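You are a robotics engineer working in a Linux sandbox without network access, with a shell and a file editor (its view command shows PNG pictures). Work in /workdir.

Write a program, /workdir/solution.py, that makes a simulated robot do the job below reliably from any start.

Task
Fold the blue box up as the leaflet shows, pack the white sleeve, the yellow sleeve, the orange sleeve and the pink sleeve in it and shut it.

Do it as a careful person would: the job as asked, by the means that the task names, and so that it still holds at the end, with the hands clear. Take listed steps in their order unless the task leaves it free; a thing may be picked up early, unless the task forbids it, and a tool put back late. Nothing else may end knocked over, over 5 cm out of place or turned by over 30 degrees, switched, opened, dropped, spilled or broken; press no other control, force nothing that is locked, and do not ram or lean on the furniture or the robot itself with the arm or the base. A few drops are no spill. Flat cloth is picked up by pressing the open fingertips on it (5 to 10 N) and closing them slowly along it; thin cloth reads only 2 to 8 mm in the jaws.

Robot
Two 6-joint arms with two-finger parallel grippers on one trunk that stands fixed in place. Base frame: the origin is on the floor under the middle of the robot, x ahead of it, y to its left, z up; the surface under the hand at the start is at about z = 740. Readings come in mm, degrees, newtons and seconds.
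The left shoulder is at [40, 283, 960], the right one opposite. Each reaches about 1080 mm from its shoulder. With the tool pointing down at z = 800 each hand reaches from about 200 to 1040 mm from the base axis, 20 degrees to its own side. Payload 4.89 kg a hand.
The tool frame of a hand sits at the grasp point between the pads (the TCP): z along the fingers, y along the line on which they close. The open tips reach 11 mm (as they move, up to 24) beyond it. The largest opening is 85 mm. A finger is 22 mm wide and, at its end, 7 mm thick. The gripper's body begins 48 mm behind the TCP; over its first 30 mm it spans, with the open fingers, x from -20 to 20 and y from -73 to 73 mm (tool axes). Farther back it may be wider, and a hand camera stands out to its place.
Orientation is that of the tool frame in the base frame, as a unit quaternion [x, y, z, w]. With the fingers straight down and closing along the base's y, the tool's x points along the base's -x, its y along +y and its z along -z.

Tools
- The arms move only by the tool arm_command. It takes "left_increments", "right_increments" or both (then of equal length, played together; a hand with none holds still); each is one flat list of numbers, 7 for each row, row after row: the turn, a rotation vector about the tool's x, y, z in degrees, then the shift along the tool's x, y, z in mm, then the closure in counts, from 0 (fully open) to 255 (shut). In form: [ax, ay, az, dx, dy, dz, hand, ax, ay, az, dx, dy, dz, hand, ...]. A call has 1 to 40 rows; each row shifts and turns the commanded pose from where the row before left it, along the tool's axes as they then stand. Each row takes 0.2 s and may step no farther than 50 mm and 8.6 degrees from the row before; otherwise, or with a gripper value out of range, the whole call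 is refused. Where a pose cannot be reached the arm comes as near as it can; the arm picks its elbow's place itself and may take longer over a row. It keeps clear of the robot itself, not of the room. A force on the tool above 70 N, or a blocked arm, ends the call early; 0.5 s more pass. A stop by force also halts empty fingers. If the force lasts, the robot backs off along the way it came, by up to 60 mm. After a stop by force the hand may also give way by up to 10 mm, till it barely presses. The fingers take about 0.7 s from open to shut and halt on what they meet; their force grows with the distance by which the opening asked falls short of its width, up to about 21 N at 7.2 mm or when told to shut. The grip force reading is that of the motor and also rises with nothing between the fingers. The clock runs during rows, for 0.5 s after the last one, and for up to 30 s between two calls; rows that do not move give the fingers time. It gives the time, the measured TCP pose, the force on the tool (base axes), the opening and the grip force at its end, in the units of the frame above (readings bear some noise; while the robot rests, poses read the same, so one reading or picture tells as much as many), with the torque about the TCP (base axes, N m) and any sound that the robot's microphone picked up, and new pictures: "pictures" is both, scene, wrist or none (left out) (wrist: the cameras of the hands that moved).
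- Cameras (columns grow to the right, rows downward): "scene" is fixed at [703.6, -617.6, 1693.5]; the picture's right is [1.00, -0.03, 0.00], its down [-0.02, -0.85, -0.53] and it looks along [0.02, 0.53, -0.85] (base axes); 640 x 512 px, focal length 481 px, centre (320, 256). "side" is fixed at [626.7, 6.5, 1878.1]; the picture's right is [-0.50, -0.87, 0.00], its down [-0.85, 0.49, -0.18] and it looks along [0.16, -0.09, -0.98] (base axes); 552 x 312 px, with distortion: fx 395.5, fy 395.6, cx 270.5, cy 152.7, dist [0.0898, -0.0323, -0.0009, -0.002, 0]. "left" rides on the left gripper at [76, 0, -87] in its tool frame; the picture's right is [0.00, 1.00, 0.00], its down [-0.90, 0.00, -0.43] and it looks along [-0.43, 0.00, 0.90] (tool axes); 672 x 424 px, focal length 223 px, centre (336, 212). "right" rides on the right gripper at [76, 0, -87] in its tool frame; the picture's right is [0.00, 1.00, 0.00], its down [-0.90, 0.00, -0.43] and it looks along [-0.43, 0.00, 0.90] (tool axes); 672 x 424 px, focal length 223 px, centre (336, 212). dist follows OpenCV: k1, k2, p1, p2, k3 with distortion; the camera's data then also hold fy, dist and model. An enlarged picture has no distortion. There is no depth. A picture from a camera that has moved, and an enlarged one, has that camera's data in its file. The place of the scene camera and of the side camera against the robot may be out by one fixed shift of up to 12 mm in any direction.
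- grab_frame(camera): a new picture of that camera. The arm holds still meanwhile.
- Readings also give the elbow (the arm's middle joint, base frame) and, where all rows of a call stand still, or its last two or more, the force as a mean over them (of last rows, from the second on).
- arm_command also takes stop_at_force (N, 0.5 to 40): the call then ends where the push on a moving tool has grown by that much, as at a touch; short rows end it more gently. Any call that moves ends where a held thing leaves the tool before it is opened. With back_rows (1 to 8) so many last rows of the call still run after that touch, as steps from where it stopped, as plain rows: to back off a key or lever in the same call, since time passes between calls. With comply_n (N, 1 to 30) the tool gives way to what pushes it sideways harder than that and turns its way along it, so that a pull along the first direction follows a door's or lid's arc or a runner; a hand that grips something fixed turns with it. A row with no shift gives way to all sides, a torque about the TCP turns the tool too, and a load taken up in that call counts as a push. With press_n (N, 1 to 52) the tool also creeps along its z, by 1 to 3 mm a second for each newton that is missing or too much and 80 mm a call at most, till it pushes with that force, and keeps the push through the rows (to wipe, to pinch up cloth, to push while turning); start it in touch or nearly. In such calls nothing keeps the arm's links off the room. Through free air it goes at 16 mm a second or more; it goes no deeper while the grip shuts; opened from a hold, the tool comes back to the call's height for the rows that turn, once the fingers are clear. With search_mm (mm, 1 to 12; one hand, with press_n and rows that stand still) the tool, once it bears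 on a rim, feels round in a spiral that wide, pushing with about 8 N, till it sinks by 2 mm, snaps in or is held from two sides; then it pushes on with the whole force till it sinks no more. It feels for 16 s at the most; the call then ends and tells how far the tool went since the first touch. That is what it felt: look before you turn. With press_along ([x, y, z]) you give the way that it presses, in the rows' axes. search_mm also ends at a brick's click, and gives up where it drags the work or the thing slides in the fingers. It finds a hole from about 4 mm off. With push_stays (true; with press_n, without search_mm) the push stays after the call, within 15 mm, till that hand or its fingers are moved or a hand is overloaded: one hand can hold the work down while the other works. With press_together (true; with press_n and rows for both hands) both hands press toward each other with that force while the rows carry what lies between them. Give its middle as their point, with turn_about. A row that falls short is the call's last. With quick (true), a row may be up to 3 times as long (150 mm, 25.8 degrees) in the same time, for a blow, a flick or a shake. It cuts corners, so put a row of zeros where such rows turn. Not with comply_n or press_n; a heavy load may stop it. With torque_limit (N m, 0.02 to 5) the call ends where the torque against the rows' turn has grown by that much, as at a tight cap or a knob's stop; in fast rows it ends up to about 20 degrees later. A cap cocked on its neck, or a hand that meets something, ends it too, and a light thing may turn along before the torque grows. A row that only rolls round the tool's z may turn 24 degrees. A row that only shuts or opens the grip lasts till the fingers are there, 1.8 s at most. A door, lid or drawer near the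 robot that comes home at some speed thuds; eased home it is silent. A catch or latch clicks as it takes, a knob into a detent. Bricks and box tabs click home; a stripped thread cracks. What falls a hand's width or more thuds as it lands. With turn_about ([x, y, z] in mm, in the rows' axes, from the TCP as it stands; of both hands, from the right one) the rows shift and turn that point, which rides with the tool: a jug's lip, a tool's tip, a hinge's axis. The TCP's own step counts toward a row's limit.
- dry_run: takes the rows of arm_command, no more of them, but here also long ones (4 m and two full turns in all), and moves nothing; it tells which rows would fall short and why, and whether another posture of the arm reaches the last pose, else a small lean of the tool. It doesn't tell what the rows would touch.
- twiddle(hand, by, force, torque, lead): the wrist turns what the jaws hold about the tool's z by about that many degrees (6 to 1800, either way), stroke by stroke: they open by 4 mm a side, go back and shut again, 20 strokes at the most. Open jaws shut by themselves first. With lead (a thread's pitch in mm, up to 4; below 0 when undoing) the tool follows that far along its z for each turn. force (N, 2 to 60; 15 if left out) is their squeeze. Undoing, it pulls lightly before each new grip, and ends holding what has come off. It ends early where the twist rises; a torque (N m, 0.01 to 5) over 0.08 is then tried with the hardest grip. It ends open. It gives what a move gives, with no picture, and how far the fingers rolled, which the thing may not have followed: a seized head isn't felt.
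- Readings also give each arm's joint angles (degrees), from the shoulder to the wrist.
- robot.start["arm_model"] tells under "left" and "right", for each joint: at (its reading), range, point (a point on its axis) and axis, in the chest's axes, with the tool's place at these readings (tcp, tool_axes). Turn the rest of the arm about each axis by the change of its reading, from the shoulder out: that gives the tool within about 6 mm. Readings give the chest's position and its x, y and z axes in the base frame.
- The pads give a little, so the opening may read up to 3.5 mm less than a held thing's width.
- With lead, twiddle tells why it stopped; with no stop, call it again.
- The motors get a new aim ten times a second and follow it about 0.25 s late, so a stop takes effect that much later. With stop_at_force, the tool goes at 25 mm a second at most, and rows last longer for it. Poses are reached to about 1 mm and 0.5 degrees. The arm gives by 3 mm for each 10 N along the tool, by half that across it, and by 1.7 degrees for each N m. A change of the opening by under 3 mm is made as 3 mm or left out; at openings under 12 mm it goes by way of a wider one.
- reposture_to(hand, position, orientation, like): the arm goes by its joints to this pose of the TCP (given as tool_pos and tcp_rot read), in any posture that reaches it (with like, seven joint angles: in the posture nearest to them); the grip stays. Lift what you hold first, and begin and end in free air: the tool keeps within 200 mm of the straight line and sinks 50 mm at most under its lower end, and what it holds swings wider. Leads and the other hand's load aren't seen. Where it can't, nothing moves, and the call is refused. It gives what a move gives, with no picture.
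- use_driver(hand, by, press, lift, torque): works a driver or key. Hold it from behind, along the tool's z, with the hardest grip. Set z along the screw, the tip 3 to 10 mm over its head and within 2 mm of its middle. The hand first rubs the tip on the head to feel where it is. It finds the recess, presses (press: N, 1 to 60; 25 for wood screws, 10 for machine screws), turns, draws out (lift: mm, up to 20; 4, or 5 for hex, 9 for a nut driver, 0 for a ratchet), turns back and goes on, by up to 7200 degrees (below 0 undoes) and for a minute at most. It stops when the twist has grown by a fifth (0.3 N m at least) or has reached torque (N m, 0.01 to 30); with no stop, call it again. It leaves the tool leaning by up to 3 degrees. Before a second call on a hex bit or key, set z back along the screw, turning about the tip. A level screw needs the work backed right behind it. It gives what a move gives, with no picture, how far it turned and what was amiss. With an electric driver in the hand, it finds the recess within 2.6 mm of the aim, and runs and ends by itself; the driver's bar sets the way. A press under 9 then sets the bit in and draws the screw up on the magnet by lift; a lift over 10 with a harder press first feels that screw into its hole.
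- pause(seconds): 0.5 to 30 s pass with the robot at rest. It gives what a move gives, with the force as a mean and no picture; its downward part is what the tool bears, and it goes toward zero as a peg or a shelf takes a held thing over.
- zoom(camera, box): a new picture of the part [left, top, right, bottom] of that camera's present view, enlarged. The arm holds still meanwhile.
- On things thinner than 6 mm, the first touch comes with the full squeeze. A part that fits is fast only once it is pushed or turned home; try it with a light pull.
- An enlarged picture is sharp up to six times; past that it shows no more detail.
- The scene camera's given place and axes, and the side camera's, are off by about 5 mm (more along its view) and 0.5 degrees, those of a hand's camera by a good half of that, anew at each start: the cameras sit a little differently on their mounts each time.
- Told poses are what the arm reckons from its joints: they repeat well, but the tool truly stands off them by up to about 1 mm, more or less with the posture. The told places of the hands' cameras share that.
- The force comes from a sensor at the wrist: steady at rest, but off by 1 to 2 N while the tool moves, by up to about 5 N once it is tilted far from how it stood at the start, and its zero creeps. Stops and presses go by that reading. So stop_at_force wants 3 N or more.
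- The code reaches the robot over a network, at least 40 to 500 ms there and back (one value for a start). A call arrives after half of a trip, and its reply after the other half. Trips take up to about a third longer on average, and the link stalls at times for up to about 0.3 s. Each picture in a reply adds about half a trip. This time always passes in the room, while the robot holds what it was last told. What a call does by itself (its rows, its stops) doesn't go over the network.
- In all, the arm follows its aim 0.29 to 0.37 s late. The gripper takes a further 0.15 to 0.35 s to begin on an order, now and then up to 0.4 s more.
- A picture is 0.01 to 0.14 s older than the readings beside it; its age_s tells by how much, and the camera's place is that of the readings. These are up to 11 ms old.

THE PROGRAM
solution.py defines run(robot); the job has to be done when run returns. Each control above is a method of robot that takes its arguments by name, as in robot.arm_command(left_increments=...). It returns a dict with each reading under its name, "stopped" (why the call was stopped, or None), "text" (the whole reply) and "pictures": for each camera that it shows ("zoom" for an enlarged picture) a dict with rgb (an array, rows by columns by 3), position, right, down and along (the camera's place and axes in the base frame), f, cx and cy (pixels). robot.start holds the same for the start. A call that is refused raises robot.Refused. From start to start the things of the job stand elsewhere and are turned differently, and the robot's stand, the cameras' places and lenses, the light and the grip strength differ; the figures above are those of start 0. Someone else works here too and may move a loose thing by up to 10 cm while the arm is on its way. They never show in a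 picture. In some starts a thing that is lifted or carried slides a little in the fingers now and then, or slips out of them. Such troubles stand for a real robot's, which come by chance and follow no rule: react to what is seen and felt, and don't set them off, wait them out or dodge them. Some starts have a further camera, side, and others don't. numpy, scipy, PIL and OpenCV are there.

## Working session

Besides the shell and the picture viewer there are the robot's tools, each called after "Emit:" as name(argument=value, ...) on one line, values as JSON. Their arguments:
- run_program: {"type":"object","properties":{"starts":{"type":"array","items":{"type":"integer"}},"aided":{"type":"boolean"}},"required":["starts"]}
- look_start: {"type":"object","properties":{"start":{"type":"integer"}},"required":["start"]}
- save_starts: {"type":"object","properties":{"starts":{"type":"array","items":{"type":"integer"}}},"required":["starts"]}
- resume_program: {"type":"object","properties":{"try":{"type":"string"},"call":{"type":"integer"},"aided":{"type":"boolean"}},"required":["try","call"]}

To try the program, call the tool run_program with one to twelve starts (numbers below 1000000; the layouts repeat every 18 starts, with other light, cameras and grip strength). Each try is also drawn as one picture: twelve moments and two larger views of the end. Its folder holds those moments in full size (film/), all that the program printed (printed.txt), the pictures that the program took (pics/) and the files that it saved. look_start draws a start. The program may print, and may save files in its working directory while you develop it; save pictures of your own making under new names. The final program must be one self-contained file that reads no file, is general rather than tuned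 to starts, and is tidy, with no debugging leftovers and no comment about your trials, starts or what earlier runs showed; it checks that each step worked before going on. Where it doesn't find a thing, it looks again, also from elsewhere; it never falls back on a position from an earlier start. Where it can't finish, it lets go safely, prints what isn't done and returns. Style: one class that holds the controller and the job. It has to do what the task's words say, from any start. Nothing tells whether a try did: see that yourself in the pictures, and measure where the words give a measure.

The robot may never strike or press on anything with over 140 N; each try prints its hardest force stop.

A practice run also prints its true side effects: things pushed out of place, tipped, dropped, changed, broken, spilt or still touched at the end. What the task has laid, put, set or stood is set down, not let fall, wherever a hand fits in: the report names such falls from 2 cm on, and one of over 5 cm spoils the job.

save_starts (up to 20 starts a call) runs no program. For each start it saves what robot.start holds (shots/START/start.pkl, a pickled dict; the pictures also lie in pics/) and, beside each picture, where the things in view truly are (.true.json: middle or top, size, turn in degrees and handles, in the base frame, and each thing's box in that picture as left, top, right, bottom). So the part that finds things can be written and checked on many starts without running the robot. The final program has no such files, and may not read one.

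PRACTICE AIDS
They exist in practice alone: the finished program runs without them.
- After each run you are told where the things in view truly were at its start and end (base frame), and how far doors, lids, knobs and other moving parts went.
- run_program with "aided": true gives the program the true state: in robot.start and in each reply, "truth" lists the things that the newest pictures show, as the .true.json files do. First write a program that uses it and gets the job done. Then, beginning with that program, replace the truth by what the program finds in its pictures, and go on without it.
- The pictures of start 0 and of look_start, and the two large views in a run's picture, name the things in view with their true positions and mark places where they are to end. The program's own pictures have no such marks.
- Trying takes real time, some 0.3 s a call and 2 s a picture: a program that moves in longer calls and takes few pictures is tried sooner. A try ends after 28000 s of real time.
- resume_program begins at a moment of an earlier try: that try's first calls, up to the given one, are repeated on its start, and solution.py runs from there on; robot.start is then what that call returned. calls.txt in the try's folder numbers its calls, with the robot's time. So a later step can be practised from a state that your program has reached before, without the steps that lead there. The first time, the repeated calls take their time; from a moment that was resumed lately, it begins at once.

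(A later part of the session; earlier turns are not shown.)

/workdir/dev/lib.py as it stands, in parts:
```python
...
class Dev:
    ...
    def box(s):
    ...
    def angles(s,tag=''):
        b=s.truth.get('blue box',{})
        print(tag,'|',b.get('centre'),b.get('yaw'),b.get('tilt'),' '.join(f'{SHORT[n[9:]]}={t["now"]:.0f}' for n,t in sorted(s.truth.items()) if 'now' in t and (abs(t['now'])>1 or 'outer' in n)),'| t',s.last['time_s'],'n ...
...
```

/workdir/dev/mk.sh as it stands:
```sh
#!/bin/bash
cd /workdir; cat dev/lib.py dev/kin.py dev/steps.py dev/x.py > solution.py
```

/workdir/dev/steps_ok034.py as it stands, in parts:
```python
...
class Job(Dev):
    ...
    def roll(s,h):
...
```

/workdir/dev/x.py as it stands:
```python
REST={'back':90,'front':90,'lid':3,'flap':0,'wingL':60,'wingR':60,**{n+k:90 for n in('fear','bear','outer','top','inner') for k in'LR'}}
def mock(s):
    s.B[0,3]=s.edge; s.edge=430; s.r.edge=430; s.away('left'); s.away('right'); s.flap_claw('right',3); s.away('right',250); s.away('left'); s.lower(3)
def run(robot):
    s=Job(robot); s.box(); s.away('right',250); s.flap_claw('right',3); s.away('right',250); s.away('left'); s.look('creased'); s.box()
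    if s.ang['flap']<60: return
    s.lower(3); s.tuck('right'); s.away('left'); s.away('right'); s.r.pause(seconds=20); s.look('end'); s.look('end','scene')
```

```bash
mkdir -p /workdir/src && cd /workdir
cat > src/a_geo.py <<'E'
"""Fold a mailer box from its flat blank, pack four sleeves in it and shut it.

Lengths are in mm, angles in degrees. All places are given in the bench frame or the box frame.
The bench frame lies on the table top, with u to the robot's right, v ahead and z up. The box
frame lies under the middle of the box's floor, with v toward the lid. The box is worked with
its front toward the robot, so one sign names both a side of the box and the hand that serves it.
"""
import re

import cv2
import numpy as np
from scipy.optimize import least_squares, linear_sum_assignment
from scipy.spatial.transform import Rotation

LEFT, RIGHT = -1, 1
HANDS = {LEFT: "left", RIGHT: "right"}
UP = np.array([0.0, 0.0, 1.0])
NEAR = (0, -1, 0)


# ------------------------------------------------------------------ poses

def vec(*values):
    return np.array(values, float)


def unit(v):
    return np.asarray(v, float) / np.linalg.norm(v)


def frame(axes=np.eye(3), origin=(0, 0, 0)):
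    pose = np.eye(4)
    pose[:3, :3], pose[:3, 3] = axes, origin
    return pose


def rotation(rotvec):
    return Rotation.from_rotvec(np.radians(rotvec)).as_matrix()


def rotvec(axes):
    return np.degrees(Rotation.from_matrix(axes).as_rotvec())


def planar(u, v, yaw, z=0):
    return frame(rotation((0, 0, yaw)), (u, v, z))


def yaw_of(pose):
    return np.degrees(np.arctan2(pose[1, 0], pose[0, 0]))


def apply(pose, points):
    return np.asarray(points, float) @ pose[:3, :3].T + pose[:3, 3]


def moved(pose, u=0, v=0, z=0):
    return frame(pose[:3, :3], pose[:3, 3] + (u, v, z))


def between(a, b, share):
    turn = rotation(share * rotvec(a[:3, :3].T @ b[:3, :3]))
    return frame(a[:3, :3] @ turn, a[:3, 3] + share * (b[:3, 3] - a[:3, 3]))


def apart(a, b):
    """Distance and angle between two poses."""
    return np.linalg.norm(a[:3, 3] - b[:3, 3]), np.linalg.norm(rotvec(a[:3, :3].T @ b[:3, :3]))


def span(first, last, step=7):
    return np.linspace(first, last, int(np.ceil(abs(last - first) / step)) + 1)


BENCH = planar(0, 0, -90, 740)


# ------------------------------------------------------------------ the gripper

FULL_OPENING = 85.2


def aim(fingers, camera):
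    """Tool axes with the fingers along one direction and the camera toward another."""
    z = unit(fingers)
    x = unit(camera - z * (z @ camera))
    return np.column_stack([x, np.cross(z, x), z])


def lean(du=0, dv=0, camera=NEAR):
    """Tool axes pointing down, with the wrist leaning toward (du, dv)."""
    return aim((-du, -dv, -1), camera)


def reach(opening):
    """How far the fingertips stand beyond the TCP."""
    return np.sqrt(57.5 ** 2 - (opening / 2 - 5.7) ** 2) - 33


def tips_at(point, axes, opening=0):
    return frame(axes, point - axes[:, 2] * reach(opening))


def camera_at(point, axes):
    return frame(axes, point - axes @ (76, 0, -87))


# ------------------------------------------------------------------ the box and the sleeves

CARD = 1.5
SLEEVE = vec(132, 44, 44)


def blank():
    """Each panel's parent, a point on its crease, its way out from there, and its outline."""
    def strip(u, v0, v1):
        return [(-u, v0), (u, v0), (u, v1), (-u, v1)]

    flap = [(101, 294.9), (101, 330), (98, 341), (90, 349), (79, 352)]
    notch = [(15, -140.5), (10, -132), (0, -128.5), (-10, -132), (-15, -140.5)]
    ear = [(111, 81), (182, 81), (185, 84), (185, 123), (160, 135.5), (111, 139.5)]
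    wing = [(105, 291), (159, 272), (159, 208), (147, 182), (133, 160), (120, 147), (105, 142)]
    panels = {
        "floor": (None, None, None, strip(113.2, -78.3, 78.3)),
        "front": ("floor", (0, -78.3), (0, -1),
                  [(-111, -78.3), (111, -78.3), (111, -140.5), *notch, (-111, -140.5)]),
        "back": ("floor", (0, 78.3), (0, 1), strip(111, 78.3, 140.5)),
        "lid": ("back", (0, 140.5), (0, 1), strip(105, 140.5, 294.9)),
        "flap": ("lid", (0, 294.9), (0, 1), flap + [(-u, v) for u, v in flap[::-1]]),
    }
    for side in HANDS:
        for name, parent, crease, outline in (
                ("front ear", "front", 111, [(u, -v) for u, v in ear]),
                ("back ear", "back", 111, ear),
                ("outer", "floor", 113.2, [(113.2, -78.5), (175.2, -78.5), (175.2, 78.5), (113.2, 78.5)]),
                ("top", ("outer", side), 175.2, [(175.2, -78), (180.1, -78), (180.1, 78), (175.2, 78)]),
                ("inner", ("top", side), 180.1, [(180.1, -76), (240.5, -73.5), (240.5, 73.5), (180.1, 76)]),
                ("wing", "lid", 105, wing)):
            panels[name, side] = (parent, (side * crease, 0), (side, 0), [(side * u, v) for u, v in outline])
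    return panels


PANELS = blank()


def fold(angles):
    """Where each panel of the flat blank gets to, in the box frame, with its creases so bent."""
    poses = {}
    for name, (parent, crease, way, _) in PANELS.items():
        if parent is None:
            poses[name] = frame(origin=(0, 0, CARD / 2))
        else:
            axes = rotation(angles.get(name, 0) * vec(way[1], -way[0], 0))
            poses[name] = poses[parent] @ frame(axes, vec(*crease, 0) - axes @ vec(*crease, 0))
    return poses


def poke(panel, spot, angles, axes, depth=0, gap=0, face=-1):
    """The pose in which shut fingers touch a spot of a panel's outer (-1) or inner (1) face.

    With depth, the tips go on past the spot, so that the panel rides on the fingers' flank.
    """
    pose = fold(angles)[panel]
    point, normal, wrist = apply(pose, (*spot, 0)), face * pose[:3, 2], -axes[:, 2]
    if depth:
        point = point - depth * unit(wrist - normal * max(0, wrist @ normal))
    half_width = 11 * abs(axes[:, 0] @ normal) + 7 * abs(axes[:, 1] @ normal)
    return tips_at(point + normal * (CARD / 2 + gap + half_width), axes)


def outline(panel):
    return np.array([(u, v, 0) for u, v in PANELS[panel][3]], float)


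def rectangle(pose, length, width):
    return apply(pose, np.array([(-1, -1, 0), (1, -1, 0), (1, 1, 0), (-1, 1, 0)]) * (length / 2, width / 2, 0))


E
cat > dev/t0.py <<'E'
import sys,pickle,json,glob
exec(open('/workdir/src/a_geo.py').read()); 
import os
if os.path.exists('/workdir/src/b_vis.py'): exec(open('/workdir/src/b_vis.py').read())
np.set_printoptions(precision=1,suppress=True,linewidth=200)
from PIL import Image
STARTS=sorted(int(p.split('/')[-1]) for p in glob.glob('/workdir/shots/*'))
def load(s):
    st=pickle.load(open(f'/workdir/shots/{s}/start.pkl','rb')); T={}
    for f in glob.glob(f'/workdir/shots/{s}/pics/*.true.json'):
        for t in json.load(open(f))['things']: T[t['name']]=t
    return st,T
def tpose(t,z=None):
    P=np.linalg.inv(BENCH)@planar(*t['centre'][:2],t['yaw'],t['centre'][2])
    if z is not None: P[2,3]=z
    return P
def sheet(ims,n,path='/workdir/dev/v.png'):
    h,w=ims[0].shape[:2]; W=np.zeros((h*((len(ims)+n-1)//n),w*n,3),np.uint8)
    for i,m in enumerate(ims): W[(i//n)*h:(i//n)*h+m.shape[0],(i%n)*w:(i%n)*w+m.shape[1]]=m if m.ndim==3 else m[...,None]
    Image.fromarray(W).save(path)
E
python3 - <<'E'
exec(open('/workdir/dev/t0.py').read())
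ims=[]
for s in range(100,118):
    st,T=load(s); ims.append(cv2.resize(st['pictures']['left' if s%2 else 'right']['rgb'],None,fx=.5,fy=.5,interpolation=cv2.INTER_AREA))
    print(s,T['blue box']['centre'],T['blue box']['yaw'],T['pink sleeve']['centre'],st['pictures']['left']['f'],st['pictures']['left']['rgb'].shape,list(st['pictures']))
sheet(ims,4)
E
```

```text
100 [656.0, -57.0, 741.0] -142.0 [640.0, -444.0, 762.0] 223.0 (424, 672, 3) ['scene', 'right', 'left', 'side']
101 [599.0, -117.0, 741.0] -67.0 [619.0, -540.0, 762.0] 223.0 (424, 672, 3) ['scene', 'right', 'left', 'side']
102 [593.0, -77.0, 741.0] -94.0 [614.0, -510.0, 762.0] 223.0 (424, 672, 3) ['scene', 'right', 'left', 'side']
103 [654.0, -51.0, 741.0] -90.0 [670.0, -542.0, 762.0] 223.0 (424, 672, 3) ['scene', 'right', 'left', 'side']
104 [587.0, -99.0, 741.0] -63.0 [580.0, -545.0, 762.0] 223.0 (424, 672, 3) ['scene', 'right', 'left', 'side']
105 [678.0, -62.0, 741.0] -61.0 [741.0, -545.0, 762.0] 223.0 (424, 672, 3) ['scene', 'right', 'left', 'side']
106 [597.0, 43.0, 741.0] -62.0 [621.0, -373.0, 762.0] 223.0 (424, 672, 3) ['scene', 'right', 'left', 'side']
107 [698.0, -57.0, 741.0] -80.0 [665.0, -453.0, 762.0] 223.0 (424, 672, 3) ['scene', 'right', 'left', 'side']
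108 [735.0, -145.0, 741.0] -31.0 [671.0, -410.0, 762.0] 223.0 (424, 672, 3) ['scene', 'right', 'left', 'side']
109 [683.0, -57.0, 741.0] -64.0 [686.0, -511.0, 762.0] 223.0 (424, 672, 3) ['scene', 'right', 'left', 'side']
110 [623.0, 31.0, 741.0] -74.0 [769.0, -318.0, 762.0] 223.0 (424, 672, 3) ['scene', 'right', 'left', 'side']
111 [682.0, -28.0, 741.0] -140.0 [627.0, -528.0, 762.0] 223.0 (424, 672, 3) ['scene', 'right', 'left', 'side']
112 [666.0, -45.0, 741.0] -60.0 [725.0, -434.0, 762.0] 223.0 (424, 672, 3) ['scene', 'right', 'left', 'side']
113 [604.0, 97.0, 741.0] -142.0 [578.0, -366.0, 762.0] 223.0 (424, 672, 3) ['scene', 'right', 'left', 'side']
114 [715.0, 67.0, 741.0] -126.0 [647.0, -430.0, 762.0] 223.0 (424, 672, 3) ['scene', 'right', 'left', 'side']
115 [707.0, 81.0, 741.0] -103.0 [633.0, -399.0, 762.0] 223.0 (424, 672, 3) ['scene', 'right', 'left', 'side']
116 [671.0, 0.0, 741.0] -87.0 [668.0, -463.0, 762.0] 223.0 (424, 672, 3) ['scene', 'right', 'left', 'side']
117 [679.0, 78.0, 741.0] -73.0 [576.0, -350.0, 762.0] 223.0 (424, 672, 3) ['scene', 'right', 'left', 'side']
```

View /workdir/dev/v.png

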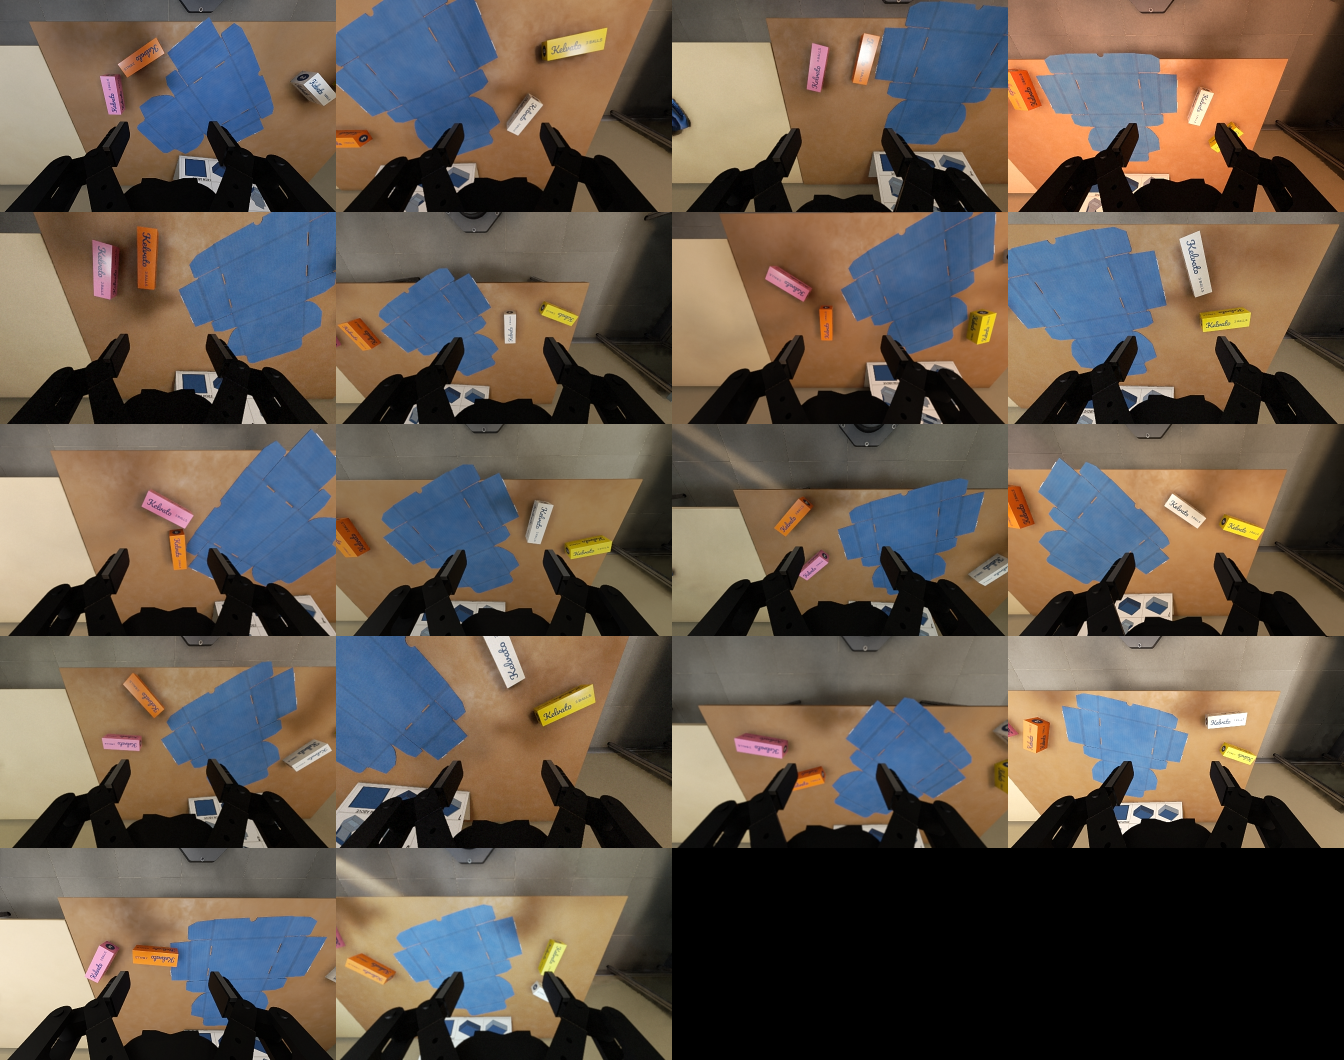

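```bash
cd /workdir && sed -i 's/^import re$/import re\nfrom types import SimpleNamespace/' src/a_geo.py && cat > src/b_vis.py <<'E'
# ------------------------------------------------------------------ pictures

def make_view(hand, picture, mount):
    """A hand camera's picture as log colours and blueness; both are NaN on the black grippers."""
    axes = Rotation.from_matrix(np.column_stack([picture[k] for k in ("right", "down", "along")]))
    rgb = cv2.GaussianBlur(np.asarray(picture["rgb"], np.float32), (0, 0), 0.6)
    value = rgb.max(axis=2)
    dark = (value < 0.27 * np.percentile(value, 75)).astype(np.uint8)
    dark = cv2.morphologyEx(dark, cv2.MORPH_OPEN, np.ones((7, 7), np.uint8))
    colour = np.log(rgb + 6)
    colour[cv2.dilate(dark, np.ones((7, 7), np.uint8)) > 0] = np.nan
    return SimpleNamespace(
        hand=hand, colour=colour, blueness=colour @ np.float32([-1, 0.5, 0.5]), card=None, table=None,
        pose=np.linalg.inv(BENCH) @ frame(axes.as_matrix(), picture["position"]) @ mount,
        f=picture["f"], centre=vec(picture["cx"], picture["cy"]) - 0.5)


def project(view, points, pose=None):
    pose = view.pose if pose is None else pose
    local = (points - pose[:3, 3]) @ pose[:3, :3]
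    return view.f * local[..., :2] / np.maximum(local[..., 2:], 1) + view.centre


def sample(image, pixels):
    """The image's values at these pixels, NaN beyond its border."""
    flat = np.clip(pixels, -9, 9999).reshape(-1, 2).astype(np.float32)
    grid = np.pad(flat, ((0, 512 - len(flat) % 512), (0, 0))).reshape(-1, 512, 2)
    values = cv2.remap(image, grid, None, cv2.INTER_LINEAR, borderValue=(np.nan,) * 4)
    return values.reshape(-1, *image.shape[2:])[:len(flat)].reshape(pixels.shape[:-1] + image.shape[2:])


def mean(values, axis=None, default=np.nan):
    """The mean of those values that are known."""
    count = np.isfinite(values).sum(axis)
    return np.where(count > 0, np.nansum(values, axis) / np.maximum(count, 1), default)


def lattice(*axes):
    return np.stack(np.meshgrid(*axes, indexing="ij"), axis=-1)


CELL = 4
MAP = lattice(np.arange(-760, 760, CELL), np.arange(340, 1100, CELL), [0.0])[:, :, 0]


def learn_colours(views):
    """The log colours of the table and of the card, which fill most of the bench's middle."""
    middle = MAP[(np.abs(MAP[..., 0]) < 450) & (np.abs(MAP[..., 1] - 730) < 190)]
    colours = np.vstack([sample(view.colour, project(view, middle)) for view in views])
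    colours = colours[np.isfinite(colours[:, 0])]
    blueness = colours @ (-1, 0.5, 0.5)
    card = blueness > np.mean(np.percentile(blueness, [10, 97]))
    return np.median(colours[~card], axis=0), np.median(colours[card], axis=0)


def mark_card(view, table, card):
    """Adds the map that is 1 on the card and -1 off it."""
    low, high = np.array([table, card]) @ (-1, 0.5, 0.5)
    view.table = table
    view.card = np.clip(((view.blueness - low) / (high - low) - 0.66) / 0.12, -1, 1).astype(np.float32)


def climb(score, pose, grids, axes=(0, 1, 5)):
    """The best pose near the given one, over ever finer grids of (range, step) for each axis.

    Axes 0 to 2 are shifts along the pose's own axes, 3 to 5 are turns about them.
    """
    for grid in grids:
        offsets = lattice(*[np.arange(-extent, extent + step / 2, step) for extent, step in grid])
        twists = np.zeros((offsets[..., 0].size, 6))
        twists[:, axes] = offsets.reshape(len(twists), -1)
        changes = np.tile(np.eye(4), (len(twists), 1, 1))
        changes[:, :3, :3], changes[:, :3, 3] = rotation(twists[:, 3:]), twists[:, :3]
        poses = pose @ changes
        scores = np.concatenate([score(poses[i:i + 2000]) for i in range(0, len(poses), 2000)])
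        pose = poses[np.argmax(scores)]
    return pose, scores.max()


def place(poses, points):
    """The points as they lie in each of many poses."""
    return np.einsum("nij,...j->n...i", poses[:, :3, :3], points) + poses[:, :3, 3].reshape(
        -1, *[1] * (points.ndim - 1), 3)


# ------------------------------------------------------------------ finding the box

def silhouette(view, box, panels):
    mask = np.zeros(view.card.shape, np.uint8)
    for name, pose in panels.items():
        pixels = np.clip(project(view, apply(box @ pose, outline(name))), -9999, 9999)
        cv2.fillPoly(mask, [np.round(pixels * 16).astype(np.int32)], 1, shift=4)
    return mask


def overlap(views, box, angles):
    """How well the box's silhouette covers the card in the pictures."""
    panels = fold(angles)
    return sum(np.nansum(view.card[silhouette(view, box, panels) > 0]) for view in views)


def search_box(views, box, angles, extent, turn):
    """The box's rough pose, within this distance and angle of the given one."""
    spots = lattice(np.arange(-234, 240, 26.0), np.arange(-130, 352, 26.0), [0.0]).reshape(-1, 3)
    points = np.vstack([
        apply(pose, spots[[cv2.pointPolygonTest(np.float32(PANELS[name][3]), tuple(spot[:2]), False) > 0
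                           for spot in spots]])
        for name, pose in fold(angles).items()])

    def score(poses):
        return sum(np.nansum(sample(view.card, project(view, place(poses, points))), axis=1) for view in views)

    return climb(score, box, [((extent, 30), (extent, 30), (turn, 10)),
                              ((30, 10), (30, 10), (12, 3)), ((9, 3), (9, 3), (3, 1))])[0]


def rim(name):
    """Points along a panel's outline, and the outward direction at each."""
    corners = outline(name)
    turning = np.sign(cv2.contourArea(np.float32(corners[:, :2]), oriented=True))
    points, normals = [], []
    for a, b in zip(corners, np.roll(corners, -1, axis=0)):
        count = int(np.linalg.norm(b - a) / 7)
        points += [a + (b - a) * (i + 0.5) / count for i in range(count)]
        normals += [turning * np.cross(unit(b - a), UP)] * count
    return np.array(points), np.array(normals)


RIMS = {name: rim(name) for name in PANELS}


def match_outline(view, box, angles, search):
    """Pairs the box's silhouette with the nearest borders of the card in a picture.

    Gives, for each panel, its points, the pixels found and the directions of search; and how
    many points of the silhouette are in sight.
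    """
    panels = fold(angles)
    mask = silhouette(view, box, panels).astype(np.float32)
    steps = np.arange(-search - 2, search + 2.1, 0.5)
    matches, in_sight = {}, 0
    for name, (points, normals) in RIMS.items():
        pose = box @ panels[name]
        points = points + UP * CARD / 2 * np.sign((view.pose[:3, 3] - pose[:3, 3]) @ pose[:3, 2])
        pixels = project(view, apply(pose, points))
        along = project(view, apply(pose, points + np.cross(normals, UP))) - pixels
        out = along[:, ::-1] * (1, -1) / (np.linalg.norm(along, axis=1, keepdims=True) + 1e-9)
        out *= np.sign(np.sum((project(view, apply(pose, points + normals)) - pixels) * out, axis=1))[:, None]
        free = (sample(mask, pixels + 3 * out) == 0) & (sample(mask, pixels + 5 * out) == 0)
        free &= np.isfinite(sample(view.card, pixels + 3 * out) + sample(view.card, pixels - 3 * out))
        if not free.any():
            continue
        points, pixels, out = points[free], pixels[free], out[free]
        lines = pixels[:, None] + steps[:, None] * out[:, None]
        card, blueness = sample(view.card, lines), sample(view.blueness, lines)
        border = (card[:, :-8] > 0) & (card[:, 8:] < 0)
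        drop = np.where(border, blueness[:, :-8] - blueness[:, 8:], 0)
        best = np.argmax(drop * (1 - 0.4 * np.abs(steps[4:-4]) / search), axis=1)
        rows, window = np.arange(len(best))[:, None], best[:, None] + np.arange(9)
        profile = blueness[rows, window]
        share = (profile - profile[:, -1:]) / np.maximum(profile[:, :1] - profile[:, -1:], 1e-3)
        offset = steps[best] + 0.5 * (np.clip(share, 0, 1).sum(axis=1) - 0.5)
        found = (drop.max(axis=1) > 0) & np.isfinite(offset)
        matches[name] = points[found], (pixels + offset[:, None] * out)[found], out[found]
        in_sight += len(points)
    return matches, in_sight


def fit_box(views, box, angles, leeway, calibrate=False):
    """Fits the box's pose, the angles named in leeway and, if asked, the cameras' mounts.

    Gives the pose, the angles, each camera's correction and the share of the outline that fits.
    """
    names = list(leeway)
    hands = sorted({view.hand for view in views}) if calibrate else []
    scale = vec(20, 20, 8, *leeway.values(), *[0.3, 0.3, 0.3, 3, 3, 3] * len(hands), 0.5)

    def unpack(x):
        x = x * scale
        mounts = x[3 + len(names):-1].reshape(-1, 6)
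        return (box @ planar(*x[:3]), {**angles, **{n: angles.get(n, 0) + d for n, d in zip(names, x[3:])}},
                {hand: frame(rotation(m[:3]), m[3:]) for hand, m in zip(hands, mounts)}, x[-1])

    def misfit(x):
        pose, bent, mounts, swell = unpack(x)
        panels = fold(bent)
        errors = [np.zeros(0)]
        for view, (matches, _) in zip(views, pairs):
            camera = view.pose @ mounts.get(view.hand, np.eye(4))
            errors += [np.sum((project(view, apply(pose @ panels[name], points), camera) - pixels) * out, axis=1)
                       + swell for name, (points, pixels, out) in matches.items()]
        return np.concatenate(errors)

    def residuals(x):
        errors = misfit(x) / (search / 4)
        return np.r_[0.25 * search * np.sign(errors) * np.sqrt(np.log1p(errors ** 2)), x]

    x = np.zeros(len(scale))
    for search in (12, 8, 5, 3):
        pose, bent, mounts, _ = unpack(x)
        pairs = [match_outline(SimpleNamespace(**{**vars(view), "pose": view.pose @ mounts.get(view.hand, np.eye(4))}),
                               pose, bent, search) for view in views]
        x = least_squares(residuals, x, max_nfev=12, x_scale=1.0, diff_step=None).x
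    share = np.sum(np.abs(misfit(x)) < 1.5) / max(40, sum(count for _, count in pairs))
    return (*unpack(x)[:3], share)


E
cat > dev/t1.py <<'E'
exec(open('/workdir/dev/t0.py').read())
import time
def views_of(st):
    V=[make_view(g,st['pictures'][h],np.eye(4)) for g,h in HANDS.items()]
    for v in V: mark_card(v,*learn_colours([v]))
    return V
def draw(v,box,ang,rgb,mount=np.eye(4)):
    im=cv2.resize(rgb,None,fx=2,fy=2,interpolation=cv2.INTER_CUBIC)
    for n,P in fold(ang).items():
        px=project(v,apply(box@P,outline(n)),v.pose@mount); cv2.polylines(im,[np.round((np.clip(px,-9999,9999)*2+.5)*16).astype(np.int32)],True,(255,0,0),1,cv2.LINE_AA,4)
    return im
if __name__=='__main__':
  for s in STARTS:
    st,T=load(s); t0=time.time(); V=views_of(st); B=tpose(T['blue box'],0)
    b=search_box(V,planar(0,660,0),{},240,180); t1=time.time()
    b2,_,m,q=fit_box(V,b,{},{},True); t2=time.time()
    e=lambda b:np.r_[(b-B)[:2,3],yaw_of(np.linalg.inv(B)@b)]
    print(s,e(b),e(b2),round(q,2),*[np.r_[rotvec(x[:3,:3]),x[:3,3]] for x in m.values()],round(t1-t0,1),round(t2-t1,1))
E
python3 dev/t1.py
```

```text
0 [-3.4  0.2 -1. ] [ 0.5 -2.7 -0.5] 0.99 [ 0.1 -0.1 -0.1  0.8  1.4 -4.2] [ 0.2  0.1  0.1 -0.7 -1.6  4.8] 1.1 0.2
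1 [-1.7  0.5 -1. ] [-2.  -1.1  0.1] 0.98 [ 0.2 -0.   0.   0.6 -0.4  1.6] [-0.  -0.  -0.1 -0.6 -0.6  0.6] 1.0 0.3
2 [-3.  -2.1  1. ] [-2.3  1.6 -0.1] 0.99 [ 0.1  0.3 -0.1  0.3 -0.3  1.8] [-0.2 -0.2  0.1 -0.3 -1.5  1.7] 1.0 0.2
3 [-4.1 -5.   1. ] [ 1.1 -2.8 -0. ] 1.0 [-0.1 -0.2 -0.2 -1.2  0.2 -0.1] [ 0.1 -0.2 -0.1  1.3 -1.8  3.4] 1.1 0.3
4 [ 0.6 -4.3 -0. ] [-1.  -3.   0.2] 1.0 [ 0.1 -0.   0.  -0.2  1.   1.6] [-0.3  0.2 -0.1  0.1 -1.7 -0.2] 1.1 0.2
5 [-0.  -0.5 -0. ] [-0.3 -0.5 -0. ] 0.98 [-0.1 -0.   0.1  0.5 -0.6  1.7] [-0.1  0.1 -0.1 -0.5  0.5 -1.6] 1.1 0.3
6 [-7.3  5.5 -1. ] [ 0.5  1.3 -0.1] 0.99 [-0.1  0.1  0.1  1.4  1.2 -6.4] [ 0.1 -0.3 -0.  -1.3  1.7  0.5] 1.1 0.3
7 [-0.1 -0.4  2. ] [ 0.3  1.2 -0.1] 0.99 [-0.1  0.1 -0.1  1.6  2.   0.1] [ 0.2  0.1  0.1 -1.6 -1.5 -1.4] 1.1 0.2
8 [ 3.  -0.8  1. ] [-1.9  1.5 -0.4] 0.95 [-0.2  0.   0.1 -1.4  1.7 -2.7] [-0.1 -0.1 -0.1  1.3  1.8 -4.7] 1.1 0.3
9 [-2.5 -0.8 -1. ] [-0.1  1.7 -0.6] 0.99 [-0.2 -0.2  0.2  0.1  2.3 -6.1] [-0.2 -0.1 -0.3 -0.1 -1.2  3.6] 1.1 0.2
10 [-2.3 -0.6 -0. ] [-0.6 -0.5 -0.4] 0.99 [ 0.1 -0.  -0.  -1.9 -1.9  1.3] [-0.1  0.   0.1  1.9  1.2  0.1] 1.1 0.3
11 [3. 1. 0.] [0.5 3.  0. ] 1.0 [-0.1  0.3 -0.   0.  -0.4 -1.6] [-0.1 -0.1  0.2 -0.1  1.8 -1.4] 1.1 0.3
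12 [0.3 3.1 0. ] [-0.4 -0.8  0.1] 0.98 [ 0.1  0.2  0.1 -0.7 -3.4  2.9] [0.2 0.1 0.2 0.7 0.7 2.9] 1.1 0.3
13 [ 8. -1.  1.] [-0.9  1.   0.6] 0.99 [-0.1  0.4  0.3  0.8 -3.7  0.9] [-0.4 -0.1  0.1 -1.   1.8  3. ] 1.1 0.3
14 [-2.1  3.6 -0. ] [-1.4  1.1 -0.1] 0.99 [0.  0.3 0.1 0.5 0.7 1.3] [-0.1  0.  -0.1 -0.5 -1.6  0.8] 1.1 0.3
15 [ 1.9 -0.8 -1. ] [ 0.3 -0.7  0.3] 0.99 [ 0.3  0.1  0.   0.8 -2.1  2.2] [-0.  -0.   0.1 -0.8 -0.2  2.7] 1.2 0.3
16 [ 1.7 -3.4 -1. ] [ 1.   0.4 -0.2] 1.0 [-0.   0.1  0.  -2.8  0.9  0.8] [-0.3  0.1 -0.   2.8 -3.9  5.4] 1.1 0.3
17 [-1.7  1.3  0. ] [-2.   1.2  0.2] 0.99 [-0.1  0.1  0.2 -0.3  1.4 -0.4] [-0.2 -0.2 -0.3  0.3 -1.2 -0.2] 1.2 0.3
100 [ 2.4 -0.2 -0. ] [ 1.1 -0.3 -0.4] 1.0 [ 0.1  0.1  0.1  0.9 -2.9  2.5] [ 0.1  0.1  0.2 -1.   1.3  0.8] 1.1 0.3
101 [ 4.2 -1.8  0. ] [2.1 1.5 0. ] 0.99 [ 0.1  0.2  0.3  0.2  1.2 -2.2] [-0.1  0.  -0.2 -0.2  0.2 -0.9] 1.1 0.2
102 [0.5 6.1 0. ] [-1.5  2.4  0. ] 0.98 [-0.2  0.3  0.1 -0.8 -1.6  1. ] [ 0.1 -0.   0.1  0.7 -1.2  4.9] 1.1 0.3
103 [-1. -4.  1.] [1.4 0.3 0.4] 0.99 [-0.  -0.1  0.1 -2.2  0.8 -0.2] [-0.3  0.2 -0.2  2.3 -0.5 -0.6] 1.1 0.3
104 [ 2.4 -1.  -1. ] [-0.  -0.7 -0.2] 0.99 [ 0.   0.3  0.1 -0.9 -0.6  1.7] [-0.2  0.1  0.   0.8  0.7 -2. ] 1.1 0.3
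105 [3.  3.3 0. ] [-0.1  0.1  0.4] 1.0 [ 0.2  0.3  0.1  0.3 -0.6  2.8] [ 0.1  0.1  0.1 -0.4  0.6 -2.5] 1.0 0.2
106 [-1.3 -1.  -1. ] [-0.8  0.9 -0.1] 0.99 [ 0.2 -0.1 -0.1  0.9 -1.2 -0. ] [ 0.2 -0.2  0.  -0.9  1.3 -0.2] 1.0 0.2
107 [-1.7  1.3  0. ] [ 1.6 -0.3 -0. ] 0.97 [ 0.2 -0.1 -0.1 -2.2  1.   0.1] [-0.1  0.1 -0.   2.3 -1.2  0.3] 1.0 0.3
108 [ 0.3 -1.5 -0. ] [-1.7 -0.1 -0.3] 0.99 [ 0.2 -0.1 -0.1 -1.2  0.  -1.5] [ 0.2  0.1  0.2  1.2 -0.2  1.8] 1.1 0.2
109 [-5.7  2.   0. ] [-2.3  0.2  0.2] 0.97 [-0.2 -0.1  0.1 -0.6 -1.8 -2.7] [-0.3 -0.4 -0.1  0.7 -0.5  7.6] 1.1 0.3
110 [-2.1 -4.9  0. ] [ 0.1  0.7 -0.3] 0.98 [ 0.   0.1 -0.2  1.8  1.1 -2. ] [ 0.1 -0.2  0.1 -1.8 -0.3 -0.1] 1.2 0.3
111 [2. 8. 1.] [ 1.9  2.7 -0.1] 0.98 [ 0.1 -0.1  0.1  0.3 -1.7  4.1] [ 0.6  0.2 -0.1 -0.3 -1.8  3.5] 1.2 0.3
112 [ 5.3 -1.2 -0. ] [-0.1  0.8  0.2] 1.0 [-0.1  0.2 -0.1 -1.4  1.6 -3.1] [ 0.2  0.1  0.3  1.3  0.4 -1.1] 1.2 0.3
113 [-0.  -0.5 -0. ] [ 1.  -0.1 -0.1] 0.99 [ 0.1  0.2  0.3  1.2 -0.6  0.5] [ 0.1 -0.1 -0.2 -1.2  0.5 -0.3] 1.2 0.3
114 [-1.8 -0.9  0. ] [ 1.7  0.3 -0.2] 0.99 [-0.  -0.2  0.  -1.   0.8 -0.6] [ 0.3  0.1 -0.1  1.  -1.3  1.5] 1.2 0.3
115 [ 2.9 -1.  -1. ] [ 2.4 -0.4 -0.2] 1.0 [ 0.   0.1 -0.   1.2 -1.6 -1.2] [ 0.  -0.3  0.1 -1.3 -0.4  5.4] 1.2 0.3
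116 [-3.2  1.8  0. ] [-0.2 -0.2 -0.5] 0.96 [-0.1 -0.   0.1 -0.5  1.6 -1.9] [ 0.1 -0.2 -0.3  0.5 -1.8  2.4] 1.3 0.3
117 [ 1.  -1.6  0. ] [ 0.  -0.9 -0.4] 0.99 [-0.1  0.1  0.2  0.   0.2  0.2] [-0.2 -0.1 -0.3 -0.  -1.4  2.3] 1.3 0.3
```

```bash
cd /workdir && cat >> src/b_vis.py <<'E'
# ------------------------------------------------------------------ finding the table and the sleeves

CHROMA = np.float32([[1, 0], [-1, -1], [0, 1]])
TINTS = {"white": (-0.25, 0.35), "yellow": (-0.2, -0.5), "orange": (0.3, -0.4), "pink": (0.1, 0.65)}


def find_table(views):
    """The table's front edge (v) and its left and right edges (u)."""
    def edge(lines, across):
        drops = []
        for view in views:
            colour = sample(view.colour, project(view, lines))
            off = np.linalg.norm((colour - view.table) @ CHROMA, axis=-1)
            off[sample(view.card, project(view, lines)) > -1] = np.nan
            off[(lines[..., across] - view.pose[across, 3]) * (lines[-1, 0, across] - lines[0, 0, across]) < 0] = np.nan
            drops.append(np.minimum(off[6:], 0.5) - np.minimum(off[:-6], 0.5))
        drops = np.hstack(drops)
        drops = np.nansum(drops, axis=1) / (np.isfinite(drops).sum(axis=1) + 10)
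        peak = np.argmax(drops)
        weights = np.maximum(drops - drops[peak] / 2, 0) * (np.abs(np.arange(len(drops)) - peak) < 8)
        return weights @ lines[3:-3, 0, across] / weights.sum() if drops[peak] > 0.1 else lines[-1, 0, across]

    front = edge(lattice(np.arange(-480, 481, 8.0), np.arange(640, 320, -1.0), [0.0])[:, :, 0].swapaxes(0, 1), 1)
    return [front] + [
        edge(lattice(side * np.arange(400, 700, 1.0), front + np.arange(20, 450, 6.0), [0.0])[:, :, 0], 0)
        for side in HANDS]


def strangeness(view):
    """0 where a picture shows table or card, up to 1 where it shows something else."""
    change = view.colour - view.table
    tint = np.linalg.norm(change @ CHROMA, axis=-1)
    glare = change.mean(axis=-1)
    return (np.clip(np.maximum((tint - 0.08) / 0.14, (glare - 0.25) / 0.2), 0, 1) * (view.card < 0)
            + 0 * tint).astype(np.float32)


def sleeve_edges():
    """A sleeve's edges in stretches: their points, and the normals of the faces that meet there."""
    stretches, faces = [], []
    for axis, pieces in ((0, 4), (1, 1), (2, 1)):
        others = np.delete(np.eye(3), axis, axis=0)
        for signs in ((-1, -1), (-1, 1), (1, -1), (1, 1)):
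            for share in np.linspace(-0.46, 0.46, 7 * pieces).reshape(pieces, 7):
                stretches.append((share[:, None] * np.eye(3)[axis] + signs @ others / 2) * SLEEVE)
                faces.append(others * np.array(signs)[:, None])
    return np.array(stretches), np.array(faces)


EDGES, EDGE_FACES = sleeve_edges()


def edge_score(views, pose, width, top_only=False):
    """A score for poses near this one: how clearly the colour steps across the sleeve's edges."""
    plans = []
    for view in views:
        sight = apply(np.linalg.inv(pose), view.pose[:3, 3]) - EDGES[:, 3]
        facing = np.einsum("efi,ei->ef", EDGE_FACES, sight) / np.linalg.norm(sight, axis=1)[:, None]
        upper = EDGE_FACES[:, 1, 2] > 0
        keep = upper if top_only else facing.max(axis=1) > 0.12
        pixels = project(view, apply(pose, EDGES[keep]))
        along = pixels[:, -1] - pixels[:, 0]
        across = along[:, ::-1] * (1, -1) / (np.linalg.norm(along, axis=1, keepdims=True) + 1e-9)
        image = cv2.GaussianBlur(view.colour, (0, 0), width / 2)
        plans.append((view, image, EDGES[keep], across[:, None] * width))

    def score(poses):
        strengths = []
        for view, image, points, across in plans:
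            pixels = project(view, place(poses, points))
            step = mean(sample(image, pixels + across) - sample(image, pixels - across), axis=2)
            size = np.hypot(np.linalg.norm(step @ CHROMA, axis=-1), 0.4 * step.mean(axis=-1))
            strengths.append(size / (size + 0.25))
        strengths = np.hstack(strengths)
        return np.nansum(strengths, axis=1) / (np.isfinite(strengths).sum(axis=1) + 3)
    return score


def fit_sleeve(views, pose, extent=12, top_only=False):
    """A lying sleeve's exact pose and how clearly it shows."""
    pose, _ = climb(edge_score(views, pose, 3, top_only), pose, [((extent, 3), (extent, 3), (12, 3))])
    return climb(edge_score(views, pose, 1.3, top_only), pose,
                 [((3, 1), (3, 1), (3, 1)), ((0.8, 0.4), (0.8, 0.4), (0.8, 0.4))])


def tint_of(views, pose):
    """A sleeve's colour against the table's, from the faces in sight."""
    inside = apply(pose, lattice(np.linspace(-55, 55, 12), np.linspace(-17, 17, 5), [-17, 0, 17]).reshape(-1, 3))
    tints = np.vstack([(sample(view.colour, project(view, inside)) - view.table) @ CHROMA for view in views])
    return np.nanmedian(tints, axis=0) if np.isfinite(tints).any() else np.zeros(2)


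def find_sleeves(views, region, most):
    """The poses and tints of the sleeves whose middles lie in a region of the map, best first."""
    slices = np.array([sample(strange, project(view, MAP + UP * z))
                       for view in views for strange in [strangeness(view)] for z in (3, 41)])
    solid = np.float32(mean(slices, axis=0, default=0) ** 2)
    offsets = lattice(*[np.arange(-22, 23) * CELL] * 2, [0.0])[:, :, 0]
    yaws = np.arange(0, 180, 10)
    fits = []
    for yaw in yaws:
        beyond = (np.abs(apply(planar(0, 0, -yaw), offsets)) - SLEEVE / 2)[..., :2].max(axis=-1)
        inner, ring = beyond < 0, (beyond > 4) & (beyond < 18)
        fits.append(cv2.filter2D(solid, -1, inner / inner.sum() - ring / ring.sum()))
    fit, turn = np.max(fits, axis=0) * region, np.argmax(fits, axis=0)
    found = []
    for _ in range(most + 3):
        cell = np.unravel_index(np.argmax(fit), fit.shape)
        if fit[cell] < 0.2:
            break
        pose, clarity = fit_sleeve(views, planar(*MAP[cell][:2], yaws[turn[cell]], SLEEVE[2] / 2))
        if clarity > 0.3 and all(apart(pose, other)[0] > 40 for _, other in found):
            found.append((clarity + fit[cell], pose))
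        fit[np.linalg.norm(MAP - MAP[cell], axis=-1) < 15] = 0
        fit[(np.abs(apply(np.linalg.inv(pose), MAP))[..., :2] < SLEEVE[:2] / 2 + 18).all(axis=-1)] = 0
    return [(pose, tint_of(views, pose), q) for q, pose in sorted(found, key=lambda f: -f[0])[:most]]


E
cat > dev/t2.py <<'E'
exec(open('/workdir/dev/t1.py').read().split('if __name__')[0])
EDGE={**{k:530 for k in(0,1,6,7,13,15,17)},**{k:480 for k in(2,3,4,8,9,12)},**{k:430 for k in(5,10,11,14,16)}}
out=[]
for s in (eval(sys.argv[1]) if len(sys.argv)>1 else STARTS):
    st,T=load(s); t0=time.time(); V=views_of(st); tb=find_table(V)
    reg=(MAP[...,1]>tb[0]+15)&(MAP[...,1]<tb[0]+500)&(MAP[...,0]>tb[1]+15)&(MAP[...,0]<tb[2]-15)
    F=find_sleeves(V,reg,7); txt=''
    used=set()
    for n in TINTS:
        if n+' sleeve' not in T: txt+=' none'; continue
        P=tpose(T[n+' sleeve']); d=[apart(P,f[0])[0] for f in F]; i=int(np.argmin(d))
        if d[i]<25:
            used.add(i); txt+=f' {n[0]} {d[i]:.0f}mm {(yaw_of(np.linalg.inv(P)@F[i][0])+90)%180-90:.0f}d q{F[i][2]:.2f}'; out.append((n,*F[i][1]))
        else: txt+=f' {n[0]} MISS'
    print(s,np.round(A:=np.array(tb)),EDGE[s%18],txt,'| FP',[round(f[2],2) for i,f in enumerate(F) if i not in used],round(time.time()-t0,1))
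for n in TINTS:
    X=np.array([o[1:] for o in out if o[0]==n]); print(n,np.round(np.percentile(X,[0,10,50,90,100],axis=0).T*100))
E
python3 dev/t2.py
```

```text
0 [ 321. -495.  699.] 530  w 8mm 1d q0.90 y 2mm 1d q1.27 o 9mm -3d q1.06 p 4mm 0d q1.00 | FP [np.float64(0.81)] 1.1
1 [ 529. -699.  650.] 530  w 2mm 1d q1.18 y 3mm -1d q1.13 o 2mm -1d q1.31 p 2mm -0d q1.10 | FP [np.float64(0.7), np.float64(0.68)] 1.1
2 [ 480. -650.  548.] 480  w 3mm 0d q1.12 y 2mm -1d q1.44 o 4mm 2d q1.04 p 1mm -0d q1.10 | FP [np.float64(0.64)] 1.0
3 [ 477. -550.  654.] 480  w 3mm -1d q1.21 y 2mm -0d q1.21 o 3mm 0d q1.18 p 3mm -1d q1.16 | FP [np.float64(0.67)] 1.0
4 [ 321. -601.  600.] 480  w 4mm 0d q1.14 y 7mm 0d q1.29 o 3mm -0d q1.35 p 4mm -1d q0.97 | FP [] 1.1
5 [ 430. -699.  497.] 430  w 2mm 0d q1.16 y 2mm 0d q1.27 o 5mm 7d q0.57 p 4mm 0d q1.17 | FP [np.float64(0.76)] 1.1
6 [ 534. -588.  594.] 530  w 5mm 0d q1.01 y 6mm 1d q1.08 o 5mm -1d q1.36 p 6mm -0d q1.20 | FP [np.float64(0.76), np.float64(0.66)] 1.0
7 [ 321. -699.  699.] 530  w 5mm 1d q1.11 y 22mm 1d q0.94 o 4mm 0d q1.36 p 5mm 0d q1.24 | FP [np.float64(1.02)] 1.1
8 [ 483. -645.  544.] 480  w 3mm 0d q1.18 y 3mm 2d q1.12 o 3mm 1d q1.29 p 6mm -1d q1.13 | FP [] 1.1
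9 [ 321. -644.  550.] 480  w MISS y 2mm 1d q1.19 o 2mm -0d q0.92 p 4mm -1d q1.21 | FP [np.float64(0.69)] 1.0
10 [ 428. -554.  651.] 430  w 2mm -1d q1.17 y 3mm -0d q1.25 o 3mm -0d q1.07 p 3mm 0d q1.04 | FP [np.float64(0.73), np.float64(0.68)] 1.0
11 [ 431. -493.  695.] 430  w 3mm -1d q1.17 y 5mm -0d q1.41 o 0mm 0d q1.38 p 3mm 0d q1.23 | FP [np.float64(0.85)] 1.1
12 [ 480. -699.  657.] 480  w 2mm -1d q1.08 y 6mm 0d q1.36 o 4mm -1d q1.35 p 3mm 0d q1.16 | FP [np.float64(0.73), np.float64(0.66)] 1.1
13 [ 531. -547.  645.] 530  w 3mm 1d q1.14 y 4mm -1d q1.24 o 6mm 1d q1.21 p 5mm 0d q1.31 | FP [np.float64(0.78)] 1.0
14 [ 321. -498.  699.] 430  w 1mm 0d q1.28 y 2mm 0d q1.36 o 2mm 0d q1.14 p 1mm -0d q1.29 | FP [np.float64(0.61)] 1.1
15 [ 527. -699.  654.] 530  w MISS y 3mm 1d q1.23 o 2mm -0d q1.18 p 1mm 1d q1.06 | FP [np.float64(0.72), np.float64(0.68)] 1.2
16 [ 429. -651.  562.] 430  w 1mm 0d q1.12 y 1mm 0d q1.45 o 1mm 0d q1.28 p 5mm 2d q1.07 | FP [np.float64(0.63)] 1.1
17 [ 530. -599.  596.] 530  w 1mm -1d q1.26 y 5mm 1d q1.32 o 2mm -1d q1.40 p 4mm -0d q1.21 | FP [np.float64(0.82), np.float64(0.76), np.float64(0.59)] 1.0
100 [ 430. -547.  654.] 430  w 4mm -0d q1.09 y 2mm -1d q1.24 o 2mm 1d q1.11 p 1mm 0d q1.20 | FP [] 1.1
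101 [ 432. -489.  699.] 430  w 5mm 0d q1.19 y 7mm 0d q1.41 o 4mm 0d q1.33 p 1mm 0d q1.20 | FP [np.float64(0.74)] 1.1
102 [ 481. -548.  655.] 480  w 3mm 0d q1.29 y 2mm -0d q1.36 o 4mm 0d q1.16 p 2mm 0d q1.20 | FP [np.float64(0.77), np.float64(0.77), np.float64(0.67)] 1.1
103 [ 529. -699.  655.] 530  w 1mm 1d q0.74 y 4mm -1d q0.78 o 4mm 3d q0.97 p 3mm -1d q1.30 | FP [np.float64(0.91)] 1.1
104 [ 430. -500.  699.] 430  w 2mm -1d q1.12 y 2mm 1d q1.36 o 2mm -2d q1.24 p 3mm -0d q1.18 | FP [] 1.1
105 [ 321. -549.  650.] 530  w 4mm -0d q1.25 y 3mm 1d q1.32 o 2mm -0d q1.24 p 2mm -6d q1.01 | FP [] 1.0
106 [ 433. -650.  545.] 430  w 2mm 0d q1.16 y 3mm 1d q1.38 o 4mm 0d q1.44 p 6mm 0d q1.19 | FP [np.float64(0.59)] 1.0
107 [ 531. -603.  608.] 530  w 1mm -0d q1.22 y 2mm -1d q1.33 o 4mm 0d q1.08 p 5mm -1d q1.30 | FP [np.float64(0.72)] 1.2
108 [ 530. -699.  699.] 530  w MISS y 21mm -35d q0.70 o 1mm 0d q1.33 p 1mm 1d q1.26 | FP [np.float64(0.7), np.float64(0.64), np.float64(0.62)] 1.0
109 [ 524. -699.  652.] 530  w 4mm 1d q1.11 y 4mm 0d q1.25 o 7mm 2d q1.34 p 2mm 1d q1.12 | FP [np.float64(0.88), np.float64(0.74)] 1.1
110 [ 481. -647.  544.] 480  w 2mm 0d q0.96 y 7mm 0d q1.33 o 5mm 0d q1.35 p 4mm -1d q1.24 | FP [np.float64(0.74), np.float64(0.61)] 1.1
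111 [ 484. -552.  661.] 480  w 6mm 2d q1.20 y 3mm 0d q1.34 o 7mm -0d q1.35 p 8mm -1d q1.22 | FP [np.float64(0.92), np.float64(0.85)] 0.9
112 [ 482. -596.  604.] 480  w 3mm 1d q1.20 y 3mm -0d q1.32 o 2mm -0d q1.13 p 2mm 0d q1.19 | FP [np.float64(0.83), np.float64(0.68)] 1.0
113 [ 430. -694.  499.] 430  w 5mm 1d q1.09 y 2mm -0d q1.26 o 1mm -1d q1.15 p 2mm -0d q1.25 | FP [np.float64(0.79), np.float64(0.68)] 1.1
114 [ 321. -597.  608.] 530  w 1mm 0d q1.15 y 4mm -2d q1.36 o 2mm 0d q1.24 p 6mm 1d q1.12 | FP [np.float64(0.86)] 1.0
115 [ 321. -642.  699.] 530  w 5mm -0d q1.05 y 4mm -2d q1.22 o 3mm 0d q1.12 p 3mm 0d q1.24 | FP [np.float64(0.73)] 1.0
116 [ 480. -650.  552.] 480  w 0mm 0d q1.24 y MISS o 2mm -1d q1.30 p 1mm -1d q1.21 | FP [np.float64(0.81), np.float64(0.77), np.float64(0.71)] 1.0
117 [ 476. -651.  550.] 480  w 4mm -1d q1.16 y 2mm 1d q1.21 o 1mm 0d q1.23 p 3mm -1d q1.24 | FP [np.float64(0.6)] 1.0
white [[-42. -27. -24. -20. -17.]
 [ 27.  29.  34.  38.  42.]]
yellow [[ -25.  -22.  -18.  -11.   -4.]
 [-178. -144.  -64.  -19.   -3.]]
orange [[  -7.    5.   24.   33.   36.]
 [-101.  -84.  -51.   -2.   23.]]
pink [[ 1.  4.  8. 13. 17.]
 [50. 52. 56. 61. 63.]]
```

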